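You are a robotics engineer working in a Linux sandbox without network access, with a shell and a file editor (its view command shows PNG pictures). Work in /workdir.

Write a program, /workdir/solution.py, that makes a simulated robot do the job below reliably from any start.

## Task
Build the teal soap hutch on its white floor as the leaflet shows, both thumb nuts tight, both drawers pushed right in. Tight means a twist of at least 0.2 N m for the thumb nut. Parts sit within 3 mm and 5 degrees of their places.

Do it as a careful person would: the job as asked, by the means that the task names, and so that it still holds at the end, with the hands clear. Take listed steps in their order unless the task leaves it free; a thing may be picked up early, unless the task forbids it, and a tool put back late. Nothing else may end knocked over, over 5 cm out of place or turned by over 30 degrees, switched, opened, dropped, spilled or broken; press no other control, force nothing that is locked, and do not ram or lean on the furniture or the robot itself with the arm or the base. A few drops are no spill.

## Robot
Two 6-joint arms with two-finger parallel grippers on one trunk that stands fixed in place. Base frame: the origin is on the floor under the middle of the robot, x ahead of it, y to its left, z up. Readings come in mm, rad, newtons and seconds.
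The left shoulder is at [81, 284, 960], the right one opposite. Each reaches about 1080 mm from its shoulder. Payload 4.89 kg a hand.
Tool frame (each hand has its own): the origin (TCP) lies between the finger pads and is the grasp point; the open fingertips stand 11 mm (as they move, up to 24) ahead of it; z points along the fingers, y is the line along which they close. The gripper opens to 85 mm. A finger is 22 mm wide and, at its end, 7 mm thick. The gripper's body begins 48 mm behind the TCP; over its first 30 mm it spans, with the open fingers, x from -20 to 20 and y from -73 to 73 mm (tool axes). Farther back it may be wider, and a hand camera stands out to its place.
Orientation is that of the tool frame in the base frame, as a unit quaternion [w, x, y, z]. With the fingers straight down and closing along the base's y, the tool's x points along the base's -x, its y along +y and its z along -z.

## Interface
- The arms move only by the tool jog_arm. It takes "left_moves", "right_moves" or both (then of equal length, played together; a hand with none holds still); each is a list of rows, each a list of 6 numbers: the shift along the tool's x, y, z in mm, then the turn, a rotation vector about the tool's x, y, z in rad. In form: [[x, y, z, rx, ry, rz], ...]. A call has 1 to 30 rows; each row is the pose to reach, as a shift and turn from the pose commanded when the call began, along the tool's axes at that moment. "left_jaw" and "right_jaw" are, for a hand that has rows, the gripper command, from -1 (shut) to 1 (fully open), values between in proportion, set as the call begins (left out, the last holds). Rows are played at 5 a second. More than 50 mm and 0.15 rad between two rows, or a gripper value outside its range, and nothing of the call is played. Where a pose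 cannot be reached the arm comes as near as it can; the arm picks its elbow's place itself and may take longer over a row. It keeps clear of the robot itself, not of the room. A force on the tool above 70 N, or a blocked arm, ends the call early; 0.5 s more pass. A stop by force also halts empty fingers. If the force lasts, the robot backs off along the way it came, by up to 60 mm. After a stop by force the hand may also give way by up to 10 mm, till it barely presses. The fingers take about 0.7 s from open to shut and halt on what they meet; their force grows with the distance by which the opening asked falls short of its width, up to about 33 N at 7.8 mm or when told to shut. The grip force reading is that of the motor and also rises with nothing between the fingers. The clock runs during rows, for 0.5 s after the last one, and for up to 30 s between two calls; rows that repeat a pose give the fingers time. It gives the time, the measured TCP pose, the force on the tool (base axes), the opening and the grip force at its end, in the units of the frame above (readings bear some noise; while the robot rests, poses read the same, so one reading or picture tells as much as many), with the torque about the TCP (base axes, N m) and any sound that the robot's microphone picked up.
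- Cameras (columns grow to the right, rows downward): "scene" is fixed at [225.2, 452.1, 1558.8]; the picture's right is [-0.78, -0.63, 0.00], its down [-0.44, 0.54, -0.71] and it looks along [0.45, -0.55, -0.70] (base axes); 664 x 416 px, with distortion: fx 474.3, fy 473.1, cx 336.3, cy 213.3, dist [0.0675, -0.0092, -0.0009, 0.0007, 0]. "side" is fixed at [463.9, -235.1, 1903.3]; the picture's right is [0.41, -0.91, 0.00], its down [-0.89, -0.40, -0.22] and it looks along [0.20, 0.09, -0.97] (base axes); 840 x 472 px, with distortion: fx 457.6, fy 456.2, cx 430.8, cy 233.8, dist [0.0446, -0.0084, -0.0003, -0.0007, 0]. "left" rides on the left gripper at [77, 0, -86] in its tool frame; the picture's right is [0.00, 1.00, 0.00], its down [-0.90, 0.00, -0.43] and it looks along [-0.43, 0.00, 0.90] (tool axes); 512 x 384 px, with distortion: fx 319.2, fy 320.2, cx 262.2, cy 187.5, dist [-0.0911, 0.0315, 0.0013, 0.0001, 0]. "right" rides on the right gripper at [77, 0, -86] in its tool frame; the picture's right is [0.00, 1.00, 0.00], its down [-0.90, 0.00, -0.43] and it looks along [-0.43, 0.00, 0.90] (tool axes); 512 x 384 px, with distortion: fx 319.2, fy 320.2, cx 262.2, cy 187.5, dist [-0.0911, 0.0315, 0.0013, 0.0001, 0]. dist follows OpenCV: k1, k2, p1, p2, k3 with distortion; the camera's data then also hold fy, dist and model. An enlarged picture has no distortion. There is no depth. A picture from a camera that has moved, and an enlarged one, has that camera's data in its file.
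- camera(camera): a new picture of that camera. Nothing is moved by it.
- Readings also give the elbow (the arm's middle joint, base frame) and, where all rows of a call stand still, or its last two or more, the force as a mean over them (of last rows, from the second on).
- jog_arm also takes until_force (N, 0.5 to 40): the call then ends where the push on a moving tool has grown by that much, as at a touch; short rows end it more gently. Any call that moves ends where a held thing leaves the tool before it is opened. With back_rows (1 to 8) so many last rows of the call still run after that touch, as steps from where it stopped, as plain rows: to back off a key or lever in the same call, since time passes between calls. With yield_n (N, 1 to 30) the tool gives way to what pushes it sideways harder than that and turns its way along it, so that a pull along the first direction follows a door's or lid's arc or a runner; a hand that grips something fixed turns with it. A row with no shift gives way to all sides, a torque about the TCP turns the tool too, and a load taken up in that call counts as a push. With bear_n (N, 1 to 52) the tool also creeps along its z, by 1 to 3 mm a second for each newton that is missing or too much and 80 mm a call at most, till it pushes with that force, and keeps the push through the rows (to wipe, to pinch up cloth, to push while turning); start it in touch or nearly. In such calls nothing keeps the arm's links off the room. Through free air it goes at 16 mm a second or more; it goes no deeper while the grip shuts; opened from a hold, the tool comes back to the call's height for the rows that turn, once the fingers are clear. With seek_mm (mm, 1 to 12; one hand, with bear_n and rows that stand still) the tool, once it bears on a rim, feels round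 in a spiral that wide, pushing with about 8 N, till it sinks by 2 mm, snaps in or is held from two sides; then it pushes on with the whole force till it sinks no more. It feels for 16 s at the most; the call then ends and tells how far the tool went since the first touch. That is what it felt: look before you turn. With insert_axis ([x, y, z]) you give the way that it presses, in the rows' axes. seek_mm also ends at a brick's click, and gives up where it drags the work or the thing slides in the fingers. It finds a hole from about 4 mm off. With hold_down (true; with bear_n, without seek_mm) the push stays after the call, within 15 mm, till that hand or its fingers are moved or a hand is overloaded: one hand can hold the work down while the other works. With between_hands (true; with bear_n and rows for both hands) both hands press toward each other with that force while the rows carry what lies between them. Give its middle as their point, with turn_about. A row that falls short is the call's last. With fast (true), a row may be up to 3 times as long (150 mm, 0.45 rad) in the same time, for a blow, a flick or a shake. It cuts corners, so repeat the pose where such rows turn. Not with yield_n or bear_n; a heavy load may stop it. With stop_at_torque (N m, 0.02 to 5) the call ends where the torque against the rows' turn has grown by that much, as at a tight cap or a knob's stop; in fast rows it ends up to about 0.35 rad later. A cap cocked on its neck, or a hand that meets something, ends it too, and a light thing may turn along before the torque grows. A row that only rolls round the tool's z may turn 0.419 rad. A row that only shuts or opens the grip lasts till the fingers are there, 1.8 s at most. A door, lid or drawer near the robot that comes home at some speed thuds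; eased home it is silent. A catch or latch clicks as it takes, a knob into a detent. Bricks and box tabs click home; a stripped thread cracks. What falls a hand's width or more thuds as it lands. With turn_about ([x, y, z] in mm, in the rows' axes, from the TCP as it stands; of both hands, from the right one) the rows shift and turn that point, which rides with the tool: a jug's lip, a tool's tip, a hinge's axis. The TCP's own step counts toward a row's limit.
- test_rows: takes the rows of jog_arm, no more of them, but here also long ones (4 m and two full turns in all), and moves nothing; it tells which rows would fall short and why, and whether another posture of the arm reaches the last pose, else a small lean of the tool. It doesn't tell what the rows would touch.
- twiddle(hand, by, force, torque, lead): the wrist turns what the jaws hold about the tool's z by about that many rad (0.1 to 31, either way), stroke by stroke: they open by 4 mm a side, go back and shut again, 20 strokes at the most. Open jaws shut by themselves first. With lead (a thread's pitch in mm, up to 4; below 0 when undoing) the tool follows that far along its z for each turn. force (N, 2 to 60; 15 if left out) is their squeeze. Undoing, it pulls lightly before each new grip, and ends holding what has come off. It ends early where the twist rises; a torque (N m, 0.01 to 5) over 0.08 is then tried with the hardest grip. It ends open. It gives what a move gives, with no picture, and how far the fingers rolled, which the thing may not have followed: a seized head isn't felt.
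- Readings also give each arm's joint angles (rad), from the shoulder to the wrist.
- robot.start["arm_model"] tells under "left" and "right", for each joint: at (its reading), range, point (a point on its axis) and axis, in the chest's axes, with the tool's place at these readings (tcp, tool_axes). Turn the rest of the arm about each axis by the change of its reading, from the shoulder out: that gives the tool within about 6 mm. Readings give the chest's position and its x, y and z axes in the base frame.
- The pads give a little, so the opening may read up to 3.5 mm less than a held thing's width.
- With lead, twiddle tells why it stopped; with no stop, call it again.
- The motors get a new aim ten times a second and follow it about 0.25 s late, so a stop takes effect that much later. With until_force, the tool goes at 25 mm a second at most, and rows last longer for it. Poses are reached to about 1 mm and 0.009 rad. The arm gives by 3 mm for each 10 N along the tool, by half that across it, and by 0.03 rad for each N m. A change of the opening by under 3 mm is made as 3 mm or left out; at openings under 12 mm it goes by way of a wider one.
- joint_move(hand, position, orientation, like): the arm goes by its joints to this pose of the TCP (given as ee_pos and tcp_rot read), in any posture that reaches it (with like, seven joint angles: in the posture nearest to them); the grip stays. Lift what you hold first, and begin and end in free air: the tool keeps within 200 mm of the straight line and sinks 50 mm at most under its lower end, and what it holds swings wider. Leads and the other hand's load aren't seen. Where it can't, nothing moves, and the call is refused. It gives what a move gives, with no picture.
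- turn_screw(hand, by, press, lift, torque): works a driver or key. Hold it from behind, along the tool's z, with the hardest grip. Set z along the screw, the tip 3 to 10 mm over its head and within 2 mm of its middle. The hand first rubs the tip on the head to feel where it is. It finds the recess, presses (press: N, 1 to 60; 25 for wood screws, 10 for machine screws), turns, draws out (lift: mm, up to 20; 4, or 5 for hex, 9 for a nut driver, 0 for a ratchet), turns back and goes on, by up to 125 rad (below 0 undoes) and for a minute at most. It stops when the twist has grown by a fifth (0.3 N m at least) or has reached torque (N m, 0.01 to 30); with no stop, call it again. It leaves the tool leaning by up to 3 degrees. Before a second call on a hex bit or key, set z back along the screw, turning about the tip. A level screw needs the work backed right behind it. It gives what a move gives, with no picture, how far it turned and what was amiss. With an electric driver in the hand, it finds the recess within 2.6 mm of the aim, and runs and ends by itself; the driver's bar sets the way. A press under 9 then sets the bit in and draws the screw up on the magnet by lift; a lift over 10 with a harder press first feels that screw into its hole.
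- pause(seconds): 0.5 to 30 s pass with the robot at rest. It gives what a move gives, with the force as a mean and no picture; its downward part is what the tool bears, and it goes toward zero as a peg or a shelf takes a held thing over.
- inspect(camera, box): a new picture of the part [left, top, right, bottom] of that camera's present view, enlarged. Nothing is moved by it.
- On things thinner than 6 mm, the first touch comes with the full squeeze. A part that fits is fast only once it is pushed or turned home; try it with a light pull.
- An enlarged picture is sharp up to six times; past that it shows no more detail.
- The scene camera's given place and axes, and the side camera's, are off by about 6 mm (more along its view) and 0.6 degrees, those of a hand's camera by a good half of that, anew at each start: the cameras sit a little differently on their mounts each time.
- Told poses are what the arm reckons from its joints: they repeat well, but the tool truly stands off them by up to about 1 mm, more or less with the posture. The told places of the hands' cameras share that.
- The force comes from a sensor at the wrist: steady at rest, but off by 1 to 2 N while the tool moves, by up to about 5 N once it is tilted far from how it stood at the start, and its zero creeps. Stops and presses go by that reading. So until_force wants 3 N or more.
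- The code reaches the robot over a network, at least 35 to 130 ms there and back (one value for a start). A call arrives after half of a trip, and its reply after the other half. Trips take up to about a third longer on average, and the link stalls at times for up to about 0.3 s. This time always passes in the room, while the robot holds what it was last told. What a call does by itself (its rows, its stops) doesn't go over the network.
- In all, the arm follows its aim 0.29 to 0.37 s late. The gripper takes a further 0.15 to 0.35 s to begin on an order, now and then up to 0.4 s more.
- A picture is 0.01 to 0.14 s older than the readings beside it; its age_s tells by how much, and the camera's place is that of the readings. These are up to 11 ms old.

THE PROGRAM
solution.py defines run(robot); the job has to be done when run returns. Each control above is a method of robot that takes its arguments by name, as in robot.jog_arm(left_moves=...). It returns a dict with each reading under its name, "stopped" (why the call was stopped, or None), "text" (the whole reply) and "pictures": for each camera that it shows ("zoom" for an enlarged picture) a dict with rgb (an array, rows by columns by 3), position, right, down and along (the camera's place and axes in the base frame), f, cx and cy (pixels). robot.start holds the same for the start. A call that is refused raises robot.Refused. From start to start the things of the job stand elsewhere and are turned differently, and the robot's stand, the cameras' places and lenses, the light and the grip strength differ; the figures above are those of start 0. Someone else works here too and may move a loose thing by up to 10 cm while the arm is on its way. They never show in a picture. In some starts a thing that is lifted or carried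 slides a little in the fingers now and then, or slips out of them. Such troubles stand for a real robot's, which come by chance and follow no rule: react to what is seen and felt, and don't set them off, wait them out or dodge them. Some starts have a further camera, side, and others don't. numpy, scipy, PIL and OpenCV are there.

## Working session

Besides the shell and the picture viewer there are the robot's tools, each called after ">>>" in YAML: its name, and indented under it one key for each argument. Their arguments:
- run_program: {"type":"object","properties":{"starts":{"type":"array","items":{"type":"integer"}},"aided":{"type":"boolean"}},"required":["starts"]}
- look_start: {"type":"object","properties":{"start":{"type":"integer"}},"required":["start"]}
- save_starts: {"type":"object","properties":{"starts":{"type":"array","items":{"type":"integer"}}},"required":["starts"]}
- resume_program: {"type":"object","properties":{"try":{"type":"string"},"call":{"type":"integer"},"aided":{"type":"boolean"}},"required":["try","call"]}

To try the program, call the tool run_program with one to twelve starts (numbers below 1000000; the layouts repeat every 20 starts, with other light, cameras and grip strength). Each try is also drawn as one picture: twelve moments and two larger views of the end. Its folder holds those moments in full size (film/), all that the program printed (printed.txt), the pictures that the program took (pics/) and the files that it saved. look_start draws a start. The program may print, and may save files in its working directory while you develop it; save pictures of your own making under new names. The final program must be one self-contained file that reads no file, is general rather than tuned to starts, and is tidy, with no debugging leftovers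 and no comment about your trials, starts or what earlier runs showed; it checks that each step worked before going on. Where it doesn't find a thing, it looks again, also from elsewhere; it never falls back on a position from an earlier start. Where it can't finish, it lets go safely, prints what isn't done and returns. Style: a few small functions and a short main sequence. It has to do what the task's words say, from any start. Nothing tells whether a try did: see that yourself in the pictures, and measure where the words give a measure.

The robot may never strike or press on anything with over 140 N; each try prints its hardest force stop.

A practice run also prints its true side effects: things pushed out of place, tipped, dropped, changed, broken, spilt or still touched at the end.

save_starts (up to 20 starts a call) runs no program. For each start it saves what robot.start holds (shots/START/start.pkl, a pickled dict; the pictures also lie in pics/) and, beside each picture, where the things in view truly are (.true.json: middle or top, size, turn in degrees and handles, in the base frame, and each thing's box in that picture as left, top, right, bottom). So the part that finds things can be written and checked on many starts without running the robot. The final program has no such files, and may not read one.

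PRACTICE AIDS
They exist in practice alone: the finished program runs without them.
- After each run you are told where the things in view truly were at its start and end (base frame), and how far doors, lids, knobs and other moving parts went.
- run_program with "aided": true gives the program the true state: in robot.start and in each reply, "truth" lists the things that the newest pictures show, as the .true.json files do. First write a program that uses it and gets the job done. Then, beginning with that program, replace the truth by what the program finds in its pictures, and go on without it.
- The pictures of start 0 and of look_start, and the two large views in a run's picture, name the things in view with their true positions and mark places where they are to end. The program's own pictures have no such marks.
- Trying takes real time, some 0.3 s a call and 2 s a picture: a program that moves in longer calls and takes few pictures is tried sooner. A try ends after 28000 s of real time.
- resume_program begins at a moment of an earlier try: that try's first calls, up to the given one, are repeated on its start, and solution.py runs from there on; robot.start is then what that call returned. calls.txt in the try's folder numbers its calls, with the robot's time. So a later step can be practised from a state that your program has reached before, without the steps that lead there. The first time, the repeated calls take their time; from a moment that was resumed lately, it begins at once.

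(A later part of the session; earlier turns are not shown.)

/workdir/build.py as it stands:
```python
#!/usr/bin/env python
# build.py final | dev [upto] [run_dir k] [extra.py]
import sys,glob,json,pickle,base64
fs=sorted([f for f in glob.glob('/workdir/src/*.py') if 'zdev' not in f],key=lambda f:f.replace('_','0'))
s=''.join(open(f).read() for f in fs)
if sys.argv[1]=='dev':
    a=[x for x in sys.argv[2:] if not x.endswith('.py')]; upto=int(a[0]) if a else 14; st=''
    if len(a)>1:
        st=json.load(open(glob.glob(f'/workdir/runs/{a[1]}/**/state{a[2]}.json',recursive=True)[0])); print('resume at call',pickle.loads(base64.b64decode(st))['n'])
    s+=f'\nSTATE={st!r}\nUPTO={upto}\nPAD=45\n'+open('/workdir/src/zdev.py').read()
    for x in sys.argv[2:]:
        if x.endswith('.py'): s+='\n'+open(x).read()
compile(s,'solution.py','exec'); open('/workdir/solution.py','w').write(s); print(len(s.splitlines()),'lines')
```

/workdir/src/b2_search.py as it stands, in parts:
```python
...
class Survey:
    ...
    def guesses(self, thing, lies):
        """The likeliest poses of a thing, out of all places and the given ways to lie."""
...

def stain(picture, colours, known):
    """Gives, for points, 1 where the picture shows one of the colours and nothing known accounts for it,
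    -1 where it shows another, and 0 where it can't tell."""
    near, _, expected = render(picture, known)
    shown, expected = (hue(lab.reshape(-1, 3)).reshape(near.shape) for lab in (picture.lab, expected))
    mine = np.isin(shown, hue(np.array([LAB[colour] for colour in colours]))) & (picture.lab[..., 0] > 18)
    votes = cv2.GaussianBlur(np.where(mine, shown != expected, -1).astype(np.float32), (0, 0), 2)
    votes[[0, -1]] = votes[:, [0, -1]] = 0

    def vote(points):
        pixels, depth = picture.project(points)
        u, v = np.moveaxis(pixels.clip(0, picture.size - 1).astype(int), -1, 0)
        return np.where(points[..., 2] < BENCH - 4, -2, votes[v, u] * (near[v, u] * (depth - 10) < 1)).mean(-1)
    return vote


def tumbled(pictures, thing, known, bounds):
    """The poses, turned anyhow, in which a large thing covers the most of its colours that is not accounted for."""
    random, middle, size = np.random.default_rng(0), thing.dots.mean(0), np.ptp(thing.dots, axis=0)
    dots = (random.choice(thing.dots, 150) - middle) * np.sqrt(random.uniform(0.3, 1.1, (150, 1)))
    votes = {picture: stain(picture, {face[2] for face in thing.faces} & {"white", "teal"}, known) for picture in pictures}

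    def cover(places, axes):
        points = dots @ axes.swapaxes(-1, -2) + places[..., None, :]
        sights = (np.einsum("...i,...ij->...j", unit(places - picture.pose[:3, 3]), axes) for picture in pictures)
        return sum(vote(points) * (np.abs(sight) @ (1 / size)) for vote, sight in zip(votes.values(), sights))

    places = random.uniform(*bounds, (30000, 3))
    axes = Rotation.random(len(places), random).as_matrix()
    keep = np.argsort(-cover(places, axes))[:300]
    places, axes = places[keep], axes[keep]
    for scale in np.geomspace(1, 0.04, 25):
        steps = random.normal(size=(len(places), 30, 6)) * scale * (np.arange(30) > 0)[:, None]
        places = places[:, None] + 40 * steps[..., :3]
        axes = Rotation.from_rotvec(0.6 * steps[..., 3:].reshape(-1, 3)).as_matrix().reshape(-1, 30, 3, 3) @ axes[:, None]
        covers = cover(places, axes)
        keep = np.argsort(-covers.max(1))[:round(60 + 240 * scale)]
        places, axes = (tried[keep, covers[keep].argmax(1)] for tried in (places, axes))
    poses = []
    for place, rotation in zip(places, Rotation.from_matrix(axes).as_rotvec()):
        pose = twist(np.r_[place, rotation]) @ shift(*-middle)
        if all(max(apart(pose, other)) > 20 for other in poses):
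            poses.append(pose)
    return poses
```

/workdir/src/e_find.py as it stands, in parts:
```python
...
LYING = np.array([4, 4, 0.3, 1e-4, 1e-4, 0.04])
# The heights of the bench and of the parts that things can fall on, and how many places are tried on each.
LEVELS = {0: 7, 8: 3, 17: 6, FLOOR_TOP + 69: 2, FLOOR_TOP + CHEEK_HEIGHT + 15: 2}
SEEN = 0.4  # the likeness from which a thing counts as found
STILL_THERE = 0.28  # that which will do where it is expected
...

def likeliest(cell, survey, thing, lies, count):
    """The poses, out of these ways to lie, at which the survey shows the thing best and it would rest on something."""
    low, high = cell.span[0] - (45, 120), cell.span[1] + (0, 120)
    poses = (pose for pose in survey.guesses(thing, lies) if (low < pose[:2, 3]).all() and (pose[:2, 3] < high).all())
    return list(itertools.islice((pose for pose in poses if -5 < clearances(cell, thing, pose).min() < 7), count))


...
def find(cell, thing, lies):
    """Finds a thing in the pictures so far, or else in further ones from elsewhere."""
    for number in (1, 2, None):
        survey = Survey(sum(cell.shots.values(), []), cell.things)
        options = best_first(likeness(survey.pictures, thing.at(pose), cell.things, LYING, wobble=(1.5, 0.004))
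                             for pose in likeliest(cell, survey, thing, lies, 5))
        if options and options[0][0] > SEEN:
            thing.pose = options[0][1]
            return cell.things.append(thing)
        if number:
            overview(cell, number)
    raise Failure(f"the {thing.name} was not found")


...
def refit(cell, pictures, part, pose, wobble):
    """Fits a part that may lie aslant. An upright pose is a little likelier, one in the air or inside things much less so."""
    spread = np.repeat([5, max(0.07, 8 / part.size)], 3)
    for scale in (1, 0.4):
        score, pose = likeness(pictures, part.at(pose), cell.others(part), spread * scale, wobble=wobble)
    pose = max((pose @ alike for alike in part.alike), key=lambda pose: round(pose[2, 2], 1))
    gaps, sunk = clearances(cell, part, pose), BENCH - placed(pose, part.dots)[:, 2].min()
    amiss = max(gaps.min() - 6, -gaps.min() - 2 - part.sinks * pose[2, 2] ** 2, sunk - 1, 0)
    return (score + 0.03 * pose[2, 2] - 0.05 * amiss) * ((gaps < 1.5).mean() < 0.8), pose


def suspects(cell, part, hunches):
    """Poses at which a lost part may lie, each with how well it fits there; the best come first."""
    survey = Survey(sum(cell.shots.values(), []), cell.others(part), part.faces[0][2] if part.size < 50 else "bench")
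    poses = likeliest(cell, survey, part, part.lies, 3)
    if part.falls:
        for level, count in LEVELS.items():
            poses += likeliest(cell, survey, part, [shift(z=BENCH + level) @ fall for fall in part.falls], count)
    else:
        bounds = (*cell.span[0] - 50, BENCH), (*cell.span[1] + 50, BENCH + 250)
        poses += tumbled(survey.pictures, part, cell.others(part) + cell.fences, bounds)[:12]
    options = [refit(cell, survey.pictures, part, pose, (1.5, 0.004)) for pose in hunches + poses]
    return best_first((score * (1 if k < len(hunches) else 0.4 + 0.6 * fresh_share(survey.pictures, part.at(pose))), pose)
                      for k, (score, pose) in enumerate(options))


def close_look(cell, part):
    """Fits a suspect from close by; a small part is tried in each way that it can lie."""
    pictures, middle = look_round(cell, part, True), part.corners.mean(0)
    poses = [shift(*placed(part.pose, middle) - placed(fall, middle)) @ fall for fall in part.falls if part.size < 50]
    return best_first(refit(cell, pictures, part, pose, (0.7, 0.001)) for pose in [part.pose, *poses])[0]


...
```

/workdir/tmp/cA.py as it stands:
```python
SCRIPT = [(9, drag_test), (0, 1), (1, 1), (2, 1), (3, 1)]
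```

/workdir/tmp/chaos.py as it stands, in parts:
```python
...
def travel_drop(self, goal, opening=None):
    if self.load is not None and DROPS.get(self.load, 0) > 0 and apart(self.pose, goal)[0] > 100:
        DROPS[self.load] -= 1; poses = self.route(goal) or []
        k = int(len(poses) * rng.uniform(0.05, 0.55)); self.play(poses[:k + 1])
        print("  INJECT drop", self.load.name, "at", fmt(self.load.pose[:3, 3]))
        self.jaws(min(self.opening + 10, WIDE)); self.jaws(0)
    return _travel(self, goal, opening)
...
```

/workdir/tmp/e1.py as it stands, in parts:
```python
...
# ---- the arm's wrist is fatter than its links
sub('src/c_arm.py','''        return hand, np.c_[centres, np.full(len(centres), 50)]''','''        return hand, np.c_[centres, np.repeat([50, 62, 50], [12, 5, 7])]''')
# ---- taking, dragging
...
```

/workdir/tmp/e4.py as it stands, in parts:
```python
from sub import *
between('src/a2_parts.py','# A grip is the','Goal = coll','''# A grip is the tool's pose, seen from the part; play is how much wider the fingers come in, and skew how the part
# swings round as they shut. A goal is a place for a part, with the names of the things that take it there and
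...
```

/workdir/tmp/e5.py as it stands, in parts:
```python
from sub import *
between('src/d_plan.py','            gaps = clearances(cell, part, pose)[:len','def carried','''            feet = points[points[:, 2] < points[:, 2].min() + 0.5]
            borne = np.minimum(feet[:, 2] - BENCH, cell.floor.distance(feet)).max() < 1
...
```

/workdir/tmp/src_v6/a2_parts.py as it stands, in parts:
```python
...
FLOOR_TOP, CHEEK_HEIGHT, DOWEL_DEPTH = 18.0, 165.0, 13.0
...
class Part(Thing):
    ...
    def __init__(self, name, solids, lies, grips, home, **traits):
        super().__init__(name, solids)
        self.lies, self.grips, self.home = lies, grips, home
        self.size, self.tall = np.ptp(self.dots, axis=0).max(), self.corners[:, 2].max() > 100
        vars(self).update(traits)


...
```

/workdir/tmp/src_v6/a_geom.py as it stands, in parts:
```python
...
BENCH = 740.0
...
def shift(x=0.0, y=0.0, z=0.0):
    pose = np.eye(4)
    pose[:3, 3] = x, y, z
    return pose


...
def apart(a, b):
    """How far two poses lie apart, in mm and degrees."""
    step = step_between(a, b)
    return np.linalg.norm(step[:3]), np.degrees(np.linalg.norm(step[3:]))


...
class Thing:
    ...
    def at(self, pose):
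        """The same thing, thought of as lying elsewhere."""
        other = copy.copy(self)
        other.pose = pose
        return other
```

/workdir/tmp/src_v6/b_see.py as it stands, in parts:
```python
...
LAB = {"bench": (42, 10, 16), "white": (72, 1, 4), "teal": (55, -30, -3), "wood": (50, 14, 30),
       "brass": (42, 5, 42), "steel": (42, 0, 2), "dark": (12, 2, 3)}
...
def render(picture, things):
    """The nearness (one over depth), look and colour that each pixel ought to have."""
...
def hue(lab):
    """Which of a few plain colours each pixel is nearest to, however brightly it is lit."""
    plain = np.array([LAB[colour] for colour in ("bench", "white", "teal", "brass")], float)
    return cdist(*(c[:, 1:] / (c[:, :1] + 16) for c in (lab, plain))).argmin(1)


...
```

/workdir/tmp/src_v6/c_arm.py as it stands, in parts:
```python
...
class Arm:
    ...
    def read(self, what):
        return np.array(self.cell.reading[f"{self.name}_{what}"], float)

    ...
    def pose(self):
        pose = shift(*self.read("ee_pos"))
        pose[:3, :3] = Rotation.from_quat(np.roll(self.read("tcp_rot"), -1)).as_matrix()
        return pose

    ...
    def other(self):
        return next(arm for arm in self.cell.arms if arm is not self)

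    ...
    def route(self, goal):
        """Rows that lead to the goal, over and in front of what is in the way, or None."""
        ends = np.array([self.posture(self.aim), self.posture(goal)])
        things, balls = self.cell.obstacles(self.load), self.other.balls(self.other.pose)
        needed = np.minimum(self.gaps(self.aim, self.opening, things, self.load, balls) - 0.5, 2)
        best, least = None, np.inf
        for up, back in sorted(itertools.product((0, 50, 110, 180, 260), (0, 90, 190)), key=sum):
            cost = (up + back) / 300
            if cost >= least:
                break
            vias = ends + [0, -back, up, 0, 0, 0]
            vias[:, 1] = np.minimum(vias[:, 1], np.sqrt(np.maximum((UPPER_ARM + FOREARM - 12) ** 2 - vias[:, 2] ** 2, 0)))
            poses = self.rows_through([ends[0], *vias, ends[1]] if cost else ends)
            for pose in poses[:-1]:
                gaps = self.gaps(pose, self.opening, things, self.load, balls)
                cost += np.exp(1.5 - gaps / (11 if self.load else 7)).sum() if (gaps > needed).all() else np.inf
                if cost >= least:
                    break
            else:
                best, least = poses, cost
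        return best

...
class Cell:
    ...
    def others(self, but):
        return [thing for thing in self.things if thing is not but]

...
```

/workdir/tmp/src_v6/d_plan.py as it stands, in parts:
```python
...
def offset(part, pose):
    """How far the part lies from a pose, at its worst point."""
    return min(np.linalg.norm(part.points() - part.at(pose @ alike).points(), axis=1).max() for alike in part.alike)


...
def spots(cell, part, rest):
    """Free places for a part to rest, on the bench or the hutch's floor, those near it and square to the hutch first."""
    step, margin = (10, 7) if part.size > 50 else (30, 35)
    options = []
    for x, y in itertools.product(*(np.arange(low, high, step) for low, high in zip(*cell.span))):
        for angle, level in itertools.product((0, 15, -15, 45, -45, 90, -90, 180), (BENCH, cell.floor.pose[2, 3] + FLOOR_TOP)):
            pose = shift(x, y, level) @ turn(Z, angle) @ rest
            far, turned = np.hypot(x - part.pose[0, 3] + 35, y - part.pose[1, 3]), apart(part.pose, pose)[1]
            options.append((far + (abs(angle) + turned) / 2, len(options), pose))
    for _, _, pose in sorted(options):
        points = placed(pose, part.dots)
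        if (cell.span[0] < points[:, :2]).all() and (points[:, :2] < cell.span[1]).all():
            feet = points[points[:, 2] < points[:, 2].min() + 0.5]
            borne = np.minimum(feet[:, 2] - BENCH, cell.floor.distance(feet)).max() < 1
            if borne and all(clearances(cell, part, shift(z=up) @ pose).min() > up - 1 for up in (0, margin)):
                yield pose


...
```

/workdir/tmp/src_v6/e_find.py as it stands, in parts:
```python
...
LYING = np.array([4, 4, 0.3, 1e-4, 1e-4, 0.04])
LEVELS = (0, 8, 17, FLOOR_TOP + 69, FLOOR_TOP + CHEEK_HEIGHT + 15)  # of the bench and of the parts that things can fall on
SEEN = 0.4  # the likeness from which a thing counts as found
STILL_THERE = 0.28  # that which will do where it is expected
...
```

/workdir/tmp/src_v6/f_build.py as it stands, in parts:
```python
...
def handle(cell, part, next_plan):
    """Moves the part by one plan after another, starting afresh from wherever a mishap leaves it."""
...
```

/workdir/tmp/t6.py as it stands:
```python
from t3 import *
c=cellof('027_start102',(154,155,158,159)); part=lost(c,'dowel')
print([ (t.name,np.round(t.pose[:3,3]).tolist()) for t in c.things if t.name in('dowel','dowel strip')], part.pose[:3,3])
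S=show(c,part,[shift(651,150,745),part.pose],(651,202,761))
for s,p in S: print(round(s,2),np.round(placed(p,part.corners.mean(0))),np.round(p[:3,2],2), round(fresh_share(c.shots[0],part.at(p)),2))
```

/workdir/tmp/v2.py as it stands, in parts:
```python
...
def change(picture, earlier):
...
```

```bash
cd /workdir; cp tmp/src_v6/b2_search.py src/b2_search.py; python - <<'E'
p='src/b2_search.py'; s=open(p).read()
old=s[s.index("def stain("):s.index("    def vote(points)")]
new='''def stain(picture, thing, known):
    """Gives, for points, how much the picture speaks for the thing being there: a large one shows by those
    of its colours that nothing known accounts for, a small one by a small change."""
    near, _, expected = render(picture, known)
    if thing.small:
        spot, around = (cv2.GaussianBlur(np.float32(picture.fresh), (0, 0), blur) for blur in (1.5, 10))
        votes = (spot - 2 * around).clip(0)
    else:
        colours = np.array([LAB[colour] for colour in {face[2] for face in thing.faces} & {"white", "teal"}])
        shown, expected = (hue(lab.reshape(-1, 3)).reshape(near.shape) for lab in (picture.lab, expected))
        mine = np.isin(shown, hue(colours)) & (picture.lab[..., 0] > 18)
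        votes = cv2.GaussianBlur(np.where(mine, shown != expected, -1).astype(np.float32), (0, 0), 2)
    votes[[0, -1]] = votes[:, [0, -1]] = 0

'''
s=s.replace(old,new)
s=s.replace('''    """The poses, turned anyhow, in which a large thing covers the most of its colours that is not accounted for."""''','''    """The poses, turned anyhow, that the pictures speak for the most."""''')
s=s.replace('''stain(picture, {face[2] for face in thing.faces} & {"white", "teal"}, known)''','stain(picture, thing, known)')
s=s.replace('''        keep = np.argsort(-covers.max(1))[:round(60 + 240 * scale)]''','''        keep = np.argsort(-covers.max(1))[:round(300 if thing.small else 60 + 240 * scale)]''')
s=s.replace('''        if all(max(apart(pose, other)) > 20 for other in poses):''','''        if all(offset(thing.at(pose), other) > 10 + thing.size / 8 for other in poses[:20]):''')
open(p,'w').write(s)
p='src/e_find.py'; s=open(p).read()
s=s.replace(''', part.faces[0][2] if part.size < 50 else "bench")''',')')
s=s.replace('''def likeliest(cell, survey, thing, lies, count):
    """The poses, out of these ways to lie, at which the survey shows the thing best and it would rest on something."""''','''def plausible(cell, thing, poses, count):
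    """The first of these poses at which the thing would be near the others and rest on something."""''')
s=s.replace("for pose in survey.guesses(thing, lies) if (low","for pose in poses if (low")
s=s.replace("likeliest(cell, survey, thing, lies, 5)","plausible(cell, thing, survey.guesses(thing, lies), 5)")
old=s[s.index("    poses = likeliest(cell, survey, part, part.lies, 3)"):s.index("    options = [refit(cell, survey.pictures")]
new='''    falls = [shift(z=BENCH + level) @ fall for level in LEVELS for fall in part.falls]
    poses = plausible(cell, part, survey.guesses(part, part.lies), 3)
    poses += plausible(cell, part, survey.guesses(part, falls), 10) if falls else []
    if part.small or not falls:
        bounds = (*cell.span[0] - 50, BENCH), (*cell.span[1] + 50, BENCH + 250)
        anyhow = tumbled(survey.pictures, part, cell.others(part) + cell.fences, bounds)
        poses += plausible(cell, part, anyhow, 6) if part.small else anyhow[:12]
'''
s=s.replace(old,new)
s=s.replace("""# The heights of the bench and of the parts that things can fall on, and how many places are tried on each.
LEVELS = {0: 7, 8: 3, 17: 6, FLOOR_TOP + 69: 2, FLOOR_TOP + CHEEK_HEIGHT + 15: 2}
""","""LEVELS = (0, 8, 17, FLOOR_TOP + 69, FLOOR_TOP + CHEEK_HEIGHT + 15)  # of the bench and of the parts that things can fall on
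""")
s=s.replace("if part.size < 50]","if part.small]")
open(p,'w').write(s)
p='src/a2_parts.py'; s=open(p).read()
s=s.replace('''        self.size, self.tall = np.ptp(self.dots, axis=0).max(), self.corners[:, 2].max() > 100
''','''        self.size = np.ptp(self.dots, axis=0).max()
        self.small, self.tall = self.size < 50, self.corners[:, 2].max() > 100
''')
open(p,'w').write(s)
p='src/d_plan.py'; s=open(p).read()
s=s.replace("step, margin = (10, 7) if part.size > 50 else (30, 35)","step, margin = (30, 35) if part.small else (10, 7)")
open(p,'w').write(s)
E
grep -n "likeliest\|size [<>] 50" src/*.py tmp/t*.py tmp/v*.py | head
python build.py dev >/dev/null; cd tmp; time python t6.py; (python t3.py 0 3 > a.txt &  python t3.py 3 5 > b.txt; wait; cat a.txt b.txt)
```

```text
src/a2_parts.py:146:        self.small, self.tall = self.size < 50, self.corners[:, 2].max() > 100
src/b2_search.py:55:        """The likeliest poses of a thing, out of all places and the given ways to lie."""
src/f_build.py:72:    Guesses are poses with their spreads, the likeliest first. Both cameras take a picture;
[('dowel strip', [650.0, 274.0, 745.0]), ('dowel', [889.0, -213.0, 745.0]), ('dowel', [794.0, -213.0, 745.0]), ('dowel', [658.0, 219.0, 884.0]), ('dowel', [650.0, 328.0, 745.0])] [657.7 218.6 883.9]
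dowel truth (651, 202, 761) 
   0.50 [ 884.2 -215.5  773.8] [-0.3 -0.1  1. ] 
   0.35 [738.8 -28.  761.5] [ 0.3 -0.   0.9] 
   0.33 [739.   -2.1 762.5] [0.3 0.1 1. ] 
   0.32 [ 885.8 -227.6  771.6] [0.2 1.  0.2] 41
0.5 [ 884. -216.  774.] [-0.3 -0.1  0.9] 0.69
0.35 [739. -28. 761.] [ 0.3 -0.   0.9] 0.75
0.33 [739.  -2. 763.] [0.3 0.1 0.9] 0.7
0.32 [ 886. -228.  772.] [0.2 0.9 0.2] 0.4
0.3 [ 713. -226.  741.] [ 1.  -0.2  0. ] 0.97
0.3 [ 882. -226.  775.] [-0.5 -0.9  0.2] 0.43
0.29 [738. -49. 760.] [ 0.4 -0.   0.9] 0.79
0.29 [ 635. -249.  754.] [-0.3  0.9  0.1] 0.49
0.24 [ 897. -206.  780.] [0.6 0.6 0.6] 0.48
0.23 [ 879. -220.  766.] [0.8 0.4 0.5] 0.46
0.18 [647. 150. 762.] [-0.2 -0.   1. ] 0.0
0.18 [ 738. -249.  747.] [0.6 0.8 0.1] 0.0
0.16 [743.  -6. 754.] [0.3 0.3 0.9] 0.72
0.14 [728.  -1. 740.] [ 1.  -0.2  0.1] 0.99
0.14 [ 826. -710.  747.] [0.5 0.8 0.2] 0.05
0.11 [ 876. -212.  766.] [ 0.9 -0.1  0.4] 0.43
0.09 [ 714. -223.  740.] [ 1.  -0.1  0.1] 0.99
0.08 [757.   3. 753.] [0.2 0.9 0.2] 0.34
0.06 [ 787. -709.  742.] [0.3 1.  0. ] 0.05
0.05 [ 955. -708.  741.] [ 0.2  1.  -0.1] 0.09
-4.09 [659. 222. 903.] [0.1 0.1 1. ] 0.0
dowel truth (655, 170, 767) 
   0.59 [649.1 172.4 760.9] [-0.1 -0.   1. ] 
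   0.55 [656.7 168.1 771.3] [0.1 0.1 1. ] 
   0.42 [658.5 160.7 769.9] [0.1 0.7 0.7] 
   0.31 [644.2 183.8 771.1] [ 0.8 -0.6  0.3] 47
  close 0.72 [654.  170.7 768. ] [0.36, -0.03, 0.93] 32
dowel truth (795, 17, 775) 
   0.76 [794.5  15.8 773.7] [-0. -0.  1.] 
   0.74 [795.3  15.8 772.9] [-0. -0.  1.] 
   0.74 [795.2  16.1 773.3] [-0. -0.  1.] 
   0.73 [793.8  16.2 773.9] [-0. -0.  1.] 43
  close 0.84 [792.8  16.  774.8] [-0.06, 0.02, 1.0] 22
dowel truth (700, 193, 762) 
   0.65 [700.2 193.8 760. ] [-0.   0.1  1. ] 
   0.63 [699.6 193.7 760.3] [-0.   0.1  1. ] 
   0.53 [792.4 -48.5 759.9] [ 0.9 -0.2  0.3] 
   0.52 [789.8 -47.8 765.6] [1.  0.1 0.2] 44
  close 0.86 [701.2 193.5 763.3] [-0.0, -0.0, 1.0] 19
dowel truth ? 
   0.82 [738.9   3.7 746.3] [-0.1  1.   0.1] 
   0.80 [738.8   3.7 745.7] [-0.1  1.   0.1] 
   0.69 [734.1  10.6 754.6] [-0.4 -0.3  0.9] 
   0.67 [734.7  10.4 753.5] [-0.4 -0.2  0.9] 48
thumb nut truth (690, -21, 748, 180) 
   0.61 [689.  -20.1 744.9] [0.1 0.  1. ] 
   0.61 [689.  -20.1 744.9] [0.1 0.  1. ] 
   0.59 [689.1 -20.3 751.4] [-0.4 -0.9  0.2] 
   0.48 [688.7 -19.  749.6] [ 0.7 -0.7  0.1] 44
  close 0.78 [690.5 -19.2 748.5] [-0.0, 0.01, -1.0] 17
real	0m41.454s
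user	0m44.982s
sys	0m1.164s
```

```bash
cd /workdir; python - <<'E'
p='src/b2_search.py'; s=open(p).read()
s=s.replace('''        spot, around = (cv2.GaussianBlur(np.float32(picture.fresh), (0, 0), blur) for blur in (1.5, 10))
        votes = (spot - 2 * around).clip(0)
''','''        spot, around = (cv2.GaussianBlur(np.float32(picture.fresh), (0, 0), blur) for blur in (1.5, 10))
        twins = render(picture, [other for other in known if other.name == thing.name])[0]
        votes = (spot - 2 * around).clip(0) * (cv2.dilate(twins, np.ones((13, 13))) == 0)
''')
s=s.replace('''        if all(offset(thing.at(pose), other) > 10 + thing.size / 8 for other in poses[:20]):''','''        if all(offset(thing.at(pose), other) > 20 + thing.size / 12 for other in poses[:20]):''')
open(p,'w').write(s)
p='src/e_find.py'; s=open(p).read()
s=s.replace('''    return (score + 0.03 * pose[2, 2] - 0.05 * amiss) * ((gaps < 1.5).mean() < 0.8), pose
''','''    twin = any(other.name == part.name and offset(other, pose) < part.size / 2 for other in cell.others(part))
    return (score + 0.03 * pose[2, 2] - 0.05 * amiss) * (not twin and (gaps < 1.5).mean() < 0.8), pose
''')
open(p,'w').write(s)
E
python build.py dev >/dev/null; cd tmp; time python t6.py
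```

```text
[('dowel strip', [650.0, 274.0, 745.0]), ('dowel', [889.0, -213.0, 745.0]), ('dowel', [794.0, -213.0, 745.0]), ('dowel', [658.0, 219.0, 884.0]), ('dowel', [650.0, 328.0, 745.0])] [657.7 218.6 883.9]
dowel truth (651, 202, 761) 
   0.90 [650.3 202.2 760.3] [0.9 0.5 0. ] 
   0.35 [738.8 -28.  761.5] [ 0.3 -0.   0.9] 
   0.33 [923.3 130.2 770.4] [-0.  -0.2  1. ] 
   0.33 [739.   -2.1 762.5] [0.3 0.1 1. ] 45
0.9 [650. 202. 760.] [0.9 0.5 0.1] 0.93
0.35 [739. -28. 761.] [ 0.3 -0.   0.9] 0.75
0.33 [923. 130. 770.] [-0.  -0.2  1. ] 0.34
0.33 [739.  -2. 763.] [0.3 0.1 0.9] 0.7
0.31 [655. 312. 761.] [-0.4 -0.9  0.1] 0.33
0.3 [ 713. -226.  741.] [ 1.  -0.2  0. ] 0.97
0.29 [738. -49. 760.] [ 0.4 -0.   0.9] 0.79
0.29 [ 635. -249.  754.] [-0.3  0.9  0.1] 0.49
0.26 [707. 130. 767.] [0.8 0.4 0.5] 0.6
0.2 [926. 130. 777.] [ 0.9 -0.1  0.3] 0.19
0.18 [647. 150. 762.] [-0.2 -0.   1. ] 0.0
0.18 [ 738. -249.  747.] [0.6 0.8 0.1] 0.0
0.16 [743.  -6. 754.] [0.3 0.3 0.9] 0.72
0.14 [728.  -1. 740.] [ 1.  -0.2  0.1] 0.99
0.14 [ 826. -710.  747.] [0.5 0.8 0.2] 0.05
0.12 [652. 267. 777.] [-0.1  0.8  0.5] 0.22
0.09 [ 714. -223.  740.] [ 1.  -0.1  0.1] 0.99
0.08 [757.   3. 753.] [0.2 0.9 0.2] 0.34
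0.06 [ 787. -709.  742.] [0.3 1.  0. ] 0.05
0.05 [ 955. -708.  741.] [ 0.2  1.  -0.1] 0.09
-4.09 [659. 222. 903.] [0.1 0.1 1. ] 0.0
real	0m46.453s
user	0m49.127s
sys	0m1.414s
```

```bash
cd /workdir; python - <<'E'
p='src/c_arm.py'; s=open(p).read()
s=s.replace('''                cost += np.exp(1.5 - gaps / (11 if self.load else 7)).sum() if (gaps > needed).all() else np.inf
''','''                cost += np.exp(1.5 - gaps / (11 if self.load else 7)).sum() if (gaps > needed).all() else np.inf
                cost += max(self.cell.span[0][0] + 40 - pose[0, 3], 0) / 60 if self.load else 0
''')
s=s.replace('''        """Rows that lead to the goal, over and in front of what is in the way, or None."""''','''        """Rows that lead to the goal, over and in front of what is in the way, or None. Loads stay over the bench if they can."""''')
open(p,'w').write(s)
E
cat src/zdev.py; cat tmp/lc.sh; cat tmp/mock.py | head -60
```

```text
# ================= dev harness
import pickle, base64, time, traceback, os
np.set_printoptions(precision=1, suppress=True, linewidth=200)
DEG = np.array([1, 1, 1, 57.3, 57.3, 57.3])
def fmt(v, n=1): return "[" + " ".join(f"{x:.{n}f}" for x in np.ravel(v)) + "]"
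class Counted:
    def __init__(s, robot, n=0): s.robot, s.n, s.start, s.Refused, s.truth, s.last = robot, n, robot.start, robot.Refused, [], None
    def __getattr__(s, name):
        def f(**kw):
            s.n += 1; r = getattr(s.robot, name)(**kw); s.truth = r.get("truth", s.truth)
            if name == "inspect": s.last = r["pictures"]["zoom"]["rgb"]
            return r
        return f
R = None; EVENTS = []; DUMP = True
_call = Arm.call
def call_logged(self, control, **o):
    try: st = _call(self, control, **o)
    except Trouble as e:
        print(f"  #{R.n} LOST {e} at {fmt(self.pose[:3, 3])} ", [l for l in self.cell.reading['text'].split("\n") if "heard" in l]); EVENTS.append(f"LOST#{R.n}"); raise
    rows = o.get(self.name + "_moves", [[0] * 6])
    ex = {k: (np.round(v, 2).tolist()) for k, v in o.items() if not k.endswith("_moves") and k != "hand"}
    extra = [l for l in self.cell.reading["text"].split("\n") if not any(l.startswith(w) for w in ("stopped", "t:", "left_", "right_", "chest", "truth", "left joints", "right joints"))]
    print(f"  #{R.n} t{self.cell.reading['t']:.0f} {self.name[0]} n{len(rows)} {fmt(np.array(rows[-1]) * DEG)} {ex or ''} -> {fmt(self.pose[:3, 3])} F{fmt(self.read('ft_force'))} T{fmt(self.read('ft_torque'), 2)} o{self.opening:.1f} g{float(self.read('gripper_force')):.0f} {(st or '')[:22] + (st or '')[28:75]} {' '.join(extra).replace('approached as far as the arm can', '')[:200]}")
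    return st
Arm.call = call_logged
_snap = Arm.snap
def snap_logged(self, *a):
    p = _snap(self, *a); p.rgb, p.n = R.last, R.n
    if DUMP: pickle.dump(dict(png=cv2.imencode(".jpg", p.rgb, [1, 97])[1], f=p.f, centre=p.centre, pose=p.pose, hands=[(a.opening, a.pose) for a in self.cell.arms], things=[(t.name, t.pose, t in self.cell.hutch) for t in self.cell.things], truth=R.truth), open(f"snap{R.n:04d}.pkl", "wb"))
    return p
Arm.snap = snap_logged
def overlay(p, things, scene, k=1):
    im = p.rgb[:, :, ::-1].copy(); r = render(p, things + [t for t in scene if t not in things])
    for t in things:
        pts, px, ac, st, ap = outline(p, t, r)
        if not len(pts): continue
        o, w = nearest_peaks(contrast(p, px, ac, st, 4), np.zeros(len(px)), 0.8)
        for q, ww in zip(px, w):
            u, v = np.round(q).astype(int); im[v, u] = (0, 255, 0) if ww > 0.2 else (0, 0, 255)
    return im[::-1, ::-1]
_fit = fit; FITS = {}
def fit(pictures, scene, spreads, anchors=(), *a, **kw):
    before = {t: t.pose for t in spreads}; pb = [p.pose for p in pictures]
    out = _fit(pictures, scene, spreads, anchors, *a, **kw)
    if len(pictures) <= 3:
        print(f"  fit#{R.n}", *[f"{t.name} {out[0][t]:.2f} moved{fmt(step_between(before[t], t.pose) * DEG)}" for t in spreads], "cams", *[fmt(np.array(apart(a, p.pose)), 2) for a, p in zip(pb, pictures)])
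        FITS[R.n] = max(FITS.get(R.n, 0), sum(out[0][t] for t in spreads))
        if spreads and FITS[R.n] == sum(out[0][t] for t in spreads): cv2.imwrite(f"fit{R.n:04d}.jpg", np.hstack([overlay(p, [*spreads, *anchors], scene) for p in pictures]), [1, 92])
    return out
_choose = choose
def choose(cell, part, *a, **k):
    t0 = time.time(); pl = _choose(cell, part, *a, **k)
    if len(a) < 2: print(f" plan {part.name}:", pl and f"{pl.arm.name} cost {pl.cost:.1f} pt {fmt(pl.grip.point, 0)} tilt {np.degrees(np.arccos(-pl.grip.pose[2, 2])):.0f} lean {np.degrees(np.arccos(min(1, pl.way.held[0][2, 2]))):.0f} {pl.way.finish.__name__}", f"{time.time() - t0:.1f}s")
    return pl
_best_first = best_first
def best_first(options):
    c = _best_first(options)
    print(" cands", *[f"{s:.2f}@{fmt(p[:3, 3], 0)}{np.degrees(np.arctan2(p[1, 0], p[0, 0])):.0f}/{np.degrees(np.arccos(min(1, p[2, 2]))):.0f}" for s, p in c[:4]])
    return c
_look_round = look_round; LOOKS = []
def look_round(*a, **k):
    LOOKS[:] = _look_round(*a, **k); return list(LOOKS)
_close_look = close_look
def close_look(cell, part):
    r, P = _close_look(cell, part)
    print(f"  close look#{R.n} {r:.2f}", fmt(placed(P, part.corners.mean(0))), fmt(P[:3, 2], 2)); cv2.imwrite(f"fit{R.n:04d}.jpg", np.hstack([overlay(p, [part.at(P)], cell.others(part)) for p in LOOKS]), [1, 92])
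    return r, P
def all_parts():
    return [*[dowel(h) for h in HOLES], cheek("right cheek", -1), cheek("left cheek", 1), panel(), shelf(), rod(), roof(), nut(-1), nut(1), drawer(1), drawer(-1)]
def save_state(cell, parts, k):
    st = dict(span=cell.span, n=R.n, k=k, poses=[p.pose for p in parts], floor=cell.floor.pose, racks={t.name: t.pose for t in cell.things}, fences=[(t.name, t.boxes, t.pose) for t in cell.fences],
              arms=[(a.mount, a.camera, a.lens.f, a.lens.centre) for a in cell.arms])
    open(f"state{k}.json", "w").write(__import__("json").dumps(base64.b64encode(pickle.dumps(st)).decode()))
def load_state(robot, st):
    blank = dict(f=320, cx=256, cy=192, rgb=np.zeros((384, 512, 3)), position=[0, 0, 0], right=X, down=Y, along=Z)
    robot.start = dict(robot.start, pictures=dict(left=blank, right=blank)); cell = Cell(robot); parts = all_parts()
    for a, v in zip(cell.arms, st["arms"]): a.mount, a.camera, a.lens.f, a.lens.centre = v
    for p, P in zip(parts, st["poses"]): p.pose = P
    cell.floor.pose = st["floor"]; cell.things = [cell.floor, *(Thing(n, f(), st["racks"][n]) for n, f in (("dowel strip", strip_shape), ("comb", comb_shape), ("rests", rests_shape))), *parts]; cell.hutch += parts[:st["k"]]
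    cell.fences = [Thing(n, [box("wood", *b.T) for b in bs], P) for n, bs, P in st["fences"]]
    cell.unseen = []; settle(cell, parts); cell.span = st.get("span", cell.span)
    return cell, parts
_follow = follow
def follow(arm, poses, finish):
    name = arm.load.name; r = _follow(arm, poses, finish)
    if not r: EVENTS.append(f"jam {name[:7]}#{R.n}")
    return r
_likeness = likeness
def likeness(pictures, *a, **k):
    r = _likeness(pictures, *a, **k)
    if len(pictures) <= 3: print(f"     like {r[0]:.2f}")
    return r
TN = {"dowel": "hutch dowel", "shelf": "divided shelf", "rod": "gallery rod", "roof": "hutch roof", "drawer": "token drawer", "floor": "hutch floor"}
def true_of(t, pose=None):
    c = placed(t.pose if pose is None else pose, [0, 0, 14.75] if t.name == "floor" else t.corners.mean(0)); L = [q for q in (R.truth or []) if q["name"] == TN.get(t.name, t.name)]
    q = min(L, key=lambda q: np.linalg.norm(c - q["centre"]), default=None)
    return (np.full(3, np.nan), None) if q is None else (c - q["centre"], q)
_measure = measure
def measure(cell, plan, part, *a, **k):
    r = _measure(cell, plan, part, *a, **k); e, q = true_of(part); m = [true_of(t)[0] for t in cell.hutch if t.name in plan.goal.mates]
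    m = [x for x in m if np.isfinite(x).all()]
    if q: print(f"  meas#{R.n} {part.name} {'held' if plan.arm.load else 'free'} err {fmt(e)} rel {fmt(e - np.mean(m, 0)) if m else ''} tilt {q['tilt']} yaw {q['yaw']} vs goal {fmt(step_between(plan.goal.pose, part.pose) * DEG)}")
    return r
_search = search
def search(cell, part, *a):
    EVENTS.append(f"search {part.name[:7]}#{R.n}")
    try: return _search(cell, part, *a)
    finally: print("  truth", [(q["centre"], q["yaw"], q["tilt"]) for q in R.truth or [] if q["name"] == TN.get(part.name, part.name)], "mine", fmt(placed(part.pose, part.corners.mean(0))))
def run(robot):
    global R
    st = pickle.loads(base64.b64decode(STATE)) if STATE else None
    R = Counted(robot, st["n"] if st else 0); summary = []; t0 = time.time()
    try:
        if st: cell, parts = load_state(R, st)
        else:
            cell = Cell(R); parts = all_parts(); find_all(cell, parts)
            print(f"floor {fmt(step_between(SAME, cell.floor.pose) * DEG)} mounts " + " ".join(fmt(step_between(SAME, a.mount) * DEG) for a in cell.arms))
            print("== -1 room"); handle(cell, parts[9], functools.partial(way_aside, built=parts[:9]))
        for k in range(st["k"] if st else 0, UPTO):
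            save_state(cell, parts, k); n0 = R.n; print(f"== {k} {parts[k].name} from call {R.n}")
            handle(cell, parts[k], way_home)
            summary.append(f"{k}#{n0}:{offset(parts[k], parts[k].home.pose):.1f}")
            parts[k].pose = parts[k].home.pose; cell.hutch.append(parts[k])
        save_state(cell, parts, UPTO)
        summary.append(f"end #{R.n}")
    except Exception as e:
        summary.append(f"FAILED #{R.n} " + "".join(traceback.format_exception(e)[-2:])[-260:])
    for arm in cell.arms: stand_clear(arm)
    print((" " * 60 + "\n") * 0 + " " * 60 * PAD + "\n" + " ".join(summary), "|", ", ".join(EVENTS), f"real {time.time() - t0:.0f}s")
#!/bin/bash
# compact log
W=400 /workdir/tmp/lg.sh "$@" | grep -v "  like\|fit#" | sed -E 's/ t[0-9]+ ([lr]) n([0-9]+) \[[^]]*\]/ \1\2/; s/until_force/uf/; s/stop_at_torque/st/; s/stopped in row ([0-9]+) \([a-z]*\): the (force on the tool|torque).*/STOP\1/; s/ g[0-9]+ / /; s/ vs goal//; s/^ *//; s/ +$//; s/thumb nut/nut/' | cut -c1-${W:-150}
"""mock.py LAYOUT [drop=part:mode,...] : runs solution.py on a kinematic stand-in (no physics) to catch code errors"""
import sys,os,importlib.util
sys.path.insert(0,'/workdir/tmp')
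from feas import *
class Mock:
    class Refused(Exception): pass
    def __init__(s,layout,hooks=None):
        s.c,s.parts=nominal(layout); s.start=dict(s.c.reading); s.t=0; [setattr(p,'faces',[(a,b,'pale',d) for a,b,_,d in p.faces]) for p in s.parts[:4]]; LAB['pale']=(75,10,28); s.hooks=hooks or (lambda m,e,*a:None)
        s.pose={a.name:a.pose for a in s.c.arms}; s.open={a.name:85.0 for a in s.c.arms}; s.held={}; s.turns={}; s.tight=False
    def reply(s,stopped=None):
        r=dict(t=s.t,stopped=stopped,text=stopped or '')
        for h,P in s.pose.items():
            r.update({h+'_ee_pos':P[:3,3].tolist(),h+'_tcp_rot':np.roll(Rotation.from_matrix(P[:3,:3]).as_quat(),1).tolist(),h+'_opening':s.open[h],h+'_gripper_force':0,h+'_ft_force':[0,0,0],h+'_ft_torque':[0,0,0.5*(h in s.held and s.turns.get(s.held[h][0],0)>3 and s.tight)]})
        return r
    def pause(s,seconds): return s.reply()
    def jog_arm(s,**o):
        h='left' if 'left_moves' in o else 'right'; rows=o[h+'_moves']; assert 1<=len(rows)<=30; s.t+=len(rows)/5+.5; P0=s.pose[h]; stopped=None
        prev=SAME
        for r in rows:
            d=step_between(prev,twist(r)); prev=twist(r)
            if np.linalg.norm(d[:3])>50 or np.linalg.norm(d[3:])>.15: raise s.Refused(f'row too long {d}')
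        if h+'_jaw' in o:
            s.tight=False
            want=(o[h+'_jaw']+1)*42.5
            if want<1 and h not in s.held:
                s.open[h]=0
                for p in s.parts:
                    g=np.array([(x,y,z) for x in (-9,0,9) for y in np.arange(-42,42.1,.25) for z in (5,12,19)]); ins=p.distance(placed(P0,g))<0
                    if ins.any() and abs(g[ins,1]).min()<2:
                        ys=np.unique(g[ins,1]); run=np.split(ys,np.flatnonzero(np.diff(ys)>.3)+1); run=min(run,key=lambda r:abs(r).min())
                        w={'dowel':8,'thumb nut':27,'rod':9.5}.get(p.name,np.ptp(run)); s.open[h]=w-1; s.held[h]=(p,inv(P0)@p.pose); s.hooks(s,'grasp',h,p)
            elif want>=1:
                s.open[h]=want
                if h in s.held:
                    p,_=s.held.pop(h); d=apart(p.pose,p.home.pose)[0]
                    homes=[q.home.pose for q in s.parts if q.name==p.name]; home=min(homes,key=lambda H:apart(p.pose,H)[0]); d=apart(p.pose,home)[0]
                    if d<18 or (p.name=='back panel' and p.pose[2,3]>900 and 0): p.pose=home
        if 'stop_at_torque' in o and h in s.held:
            p=s.held[h][0]; s.turns[p]=s.turns.get(p,0)+1
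            if s.turns[p]>3: s.tight=True; rows=rows[:8]; stopped='stopped in row 8: the torque grew'
        for r in rows:
            if h in s.held and 'until_force' in o:
                p,G=s.held[h]; Q=P0@twist(r)@G; H=min([q.home.pose for q in s.parts if q.name==p.name],key=lambda H:apart(Q,H)[0])
                if Q[2,3]<p.pose[2,3] and ((apart(Q,H)[0]<80 and Q[2,3]<H[2,3]-.5+7*(p.name=='thumb nut')) or p.at(Q).points()[:,2].min()<739.5): stopped='the force on the tool changed'; break
            s.pose[h]=P0@twist(r)
            if h in s.held:
                s.held[h][0].pose=s.pose[h]@s.held[h][1]
                if s.hooks(s,'carry',h,s.held[h][0]): s.held.pop(h); s.open[h]=0; stopped='the held thing left the tool'; break
            else:
                for p in s.parts:
                    if p.name=='back panel' and p.pose[2,3]>900 and 'until_force' in o and np.linalg.norm(r[3:])>.2: p.pose=p.home.pose
                    if p.name=='drawer' and 'until_force' in o and abs(p.pose[2,3]-758)<8 and apart(p.pose,p.home.pose)[0]<70:
                        tip=placed(s.pose[h],[0,0,24]); 
                        if abs(tip[1]-p.pose[1,3])<10 and tip[2]<800 and tip[0]>p.pose[0,3]-80: p.pose=shift(min(tip[0]+80,p.home.pose[0,3]),*p.home.pose[1:3,3])
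                        if apart(p.pose,p.home.pose)[0]<.1 and o['until_force']==4 and p.distance(gripper(round(s.open[h])).at(s.pose[h]).points()).min()<0: stopped='the force on the tool changed'
                if stopped: break
        s.hooks(s,'moved',h)
        return s.reply(stopped)
    def inspect(s,camera,box):
        a=[a for a in s.c.arms if a.name==camera][0]; k=min(512/(box[2]-box[0]),384/(box[3]-box[1])); P=s.pose[camera]@a.camera
```

```bash
cd /workdir; (python build.py dev >/dev/null; cd tmp; cp ../solution.py sol_m.py; OMP_NUM_THREADS=1 PYTHONHASHSEED=1 python mock.py 7 > m.txt 2>&1 &) ; for f in runs/*/printed.txt; do if ! grep -q INJECT $f; then n=$(grep -c "^== [0-9]" $f); l=$(grep "LOST" $f | grep -v "^ *[0-9]*#[0-9]*:" | grep "slipped" | sed -E 's/ slipped out of the fingers at//; s/LOST the//' | cut -c1-60 | tr -s ' ' | tr '\n' ';'); echo "$(basename $(dirname $f)) n=$n $l"; fi; done | awk '{print}' | grep -v "n=0 $" | tail -90
```

```text
009_start0 n=2 
011_start0 n=3 
013_start0 n=3 
014_start0 n=5 
015_start0 n=2 
016_start0 n=1 
017_start0 n=3 
018_start0 n=1 
019_start0 n=5 
021_start20 n=4 
021_start25 n=2  #85 dowel [706.3 -38.1 929.9] 't: 211.7\nleft_ee_pos: [42;
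021_start32 n=1 
021_start38 n=9  #127 right cheek [840.6 150.6 886.1] 't: 288.5\nleft_ee_p;
022_start20 n=9 
022_start21 n=12 
022_start27 n=8 
022_start32 n=7 
022_start36 n=12 
022_start38 n=6  #152 left cheek [897.0 67.3 1008.4] [];
022_start42 n=1 
023_start43 n=7  #140 right cheek [804.7 143.6 935.3] []; #157 right cheek [784.6 198.9 882.9] [];
023_start44 n=11 
023_start47 n=11 
023_start48 n=10 
023_start52 n=12 
023_start56 n=11 
023_start58 n=11  #323 thumb nut [917.8 -273.5 1011.5] [];
024_start52 n=4 
025_start60 n=1  #33 dowel [651.0 172.1 907.3] [];
025_start62 n=14 
025_start63 n=1  #33 dowel [821.7 -40.6 936.2] ['heard: thud'];
025_start65 n=14 
025_start66 n=7 
025_start67 n=14  #412 thumb nut [703.6 12.2 799.1] []; #438 thumb nut [748.0 -12.3 936.1] ['heard: thud']; #463 thumb nut [683.4 -15.3 945.6] [];
025_start69 n=14  #32 roof [729.7 -131.7 813.0] [];
025_start72 n=11  #104 dowel [697.8 187.0 819.0] [];
025_start74 n=11 
025_start76 n=2 
025_start77 n=14 
025_start78 n=14 
026_start80 n=14 
026_start81 n=14 
026_start82 n=14  #437 thumb nut [729.3 218.7 935.9] ['heard: thud'];
026_start83 n=14 
026_start85 n=14 
026_start86 n=10 
026_start87 n=1  #33 dowel [736.3 -75.6 931.6] ['heard: thud'];
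026_start92 n=7 
026_start94 n=14 
026_start96 n=12  #907 thumb nut [912.7 52.4 1025.4] []; #932 thumb nut [929.2 61.7 1090.5] []; #957 thumb nut [917.7 50.3 1011.3] [];
026_start97 n=10 
026_start98 n=14 
```

```bash
cd /workdir; python - <<'E'
p='tmp/chaos.py'; s=open(p).read()
s=s.replace("rng.uniform(0.05, 0.55)","rng.uniform(0.0, 0.85)")
s+='''def room(cell, parts, part):
    handle(cell, part, functools.partial(way_aside, built=parts[:9])); return "room"
'''
open(p,'w').write(s)
E
echo 'SCRIPT = [(4, 1), (5, 1)]' > tmp/cA.py
echo 'SCRIPT = [(9, room), (0, 0), (1, 0), (2, 0), (3, 0), (4, 0), (5, 0), (6, 0), (7, 1), (8, 1), (9, 0), (10, 1), (11, 1), (12, 1), (13, 1)]' > tmp/cB.py
sleep 150; tail -2 tmp/m.txt
```

```text
  #327 t583 r n1 [0.6 0.3 21.5 -0.0 -0.0 0.0]  -> [671.2 11.2 806.1] F[0.0 0.0 0.0] T[0.00 0.00 0.00] o41.0 g0  
  #328 t585 r n10 [0.0 0.0 48.0 0.0 -0.0 -0.0] {'until_force': 8} -> [702.0 11.2 769.3] F[0.0 0.0 0.0] T[0.00 0.00 0.00] o41.0 g0  
```

```bash
cd /workdir; sleep 20; tail -1 tmp/m.txt; python build.py dev tmp/chaos.py tmp/cA.py
```

```text
TRUE [0.0, 0.0, 0.0, 0.0, 0.0, 0.0, 0.0, 0.0, 0.0, 0.0, 0.0, 0.0, 0.0, 0.0]
1886 lines
```

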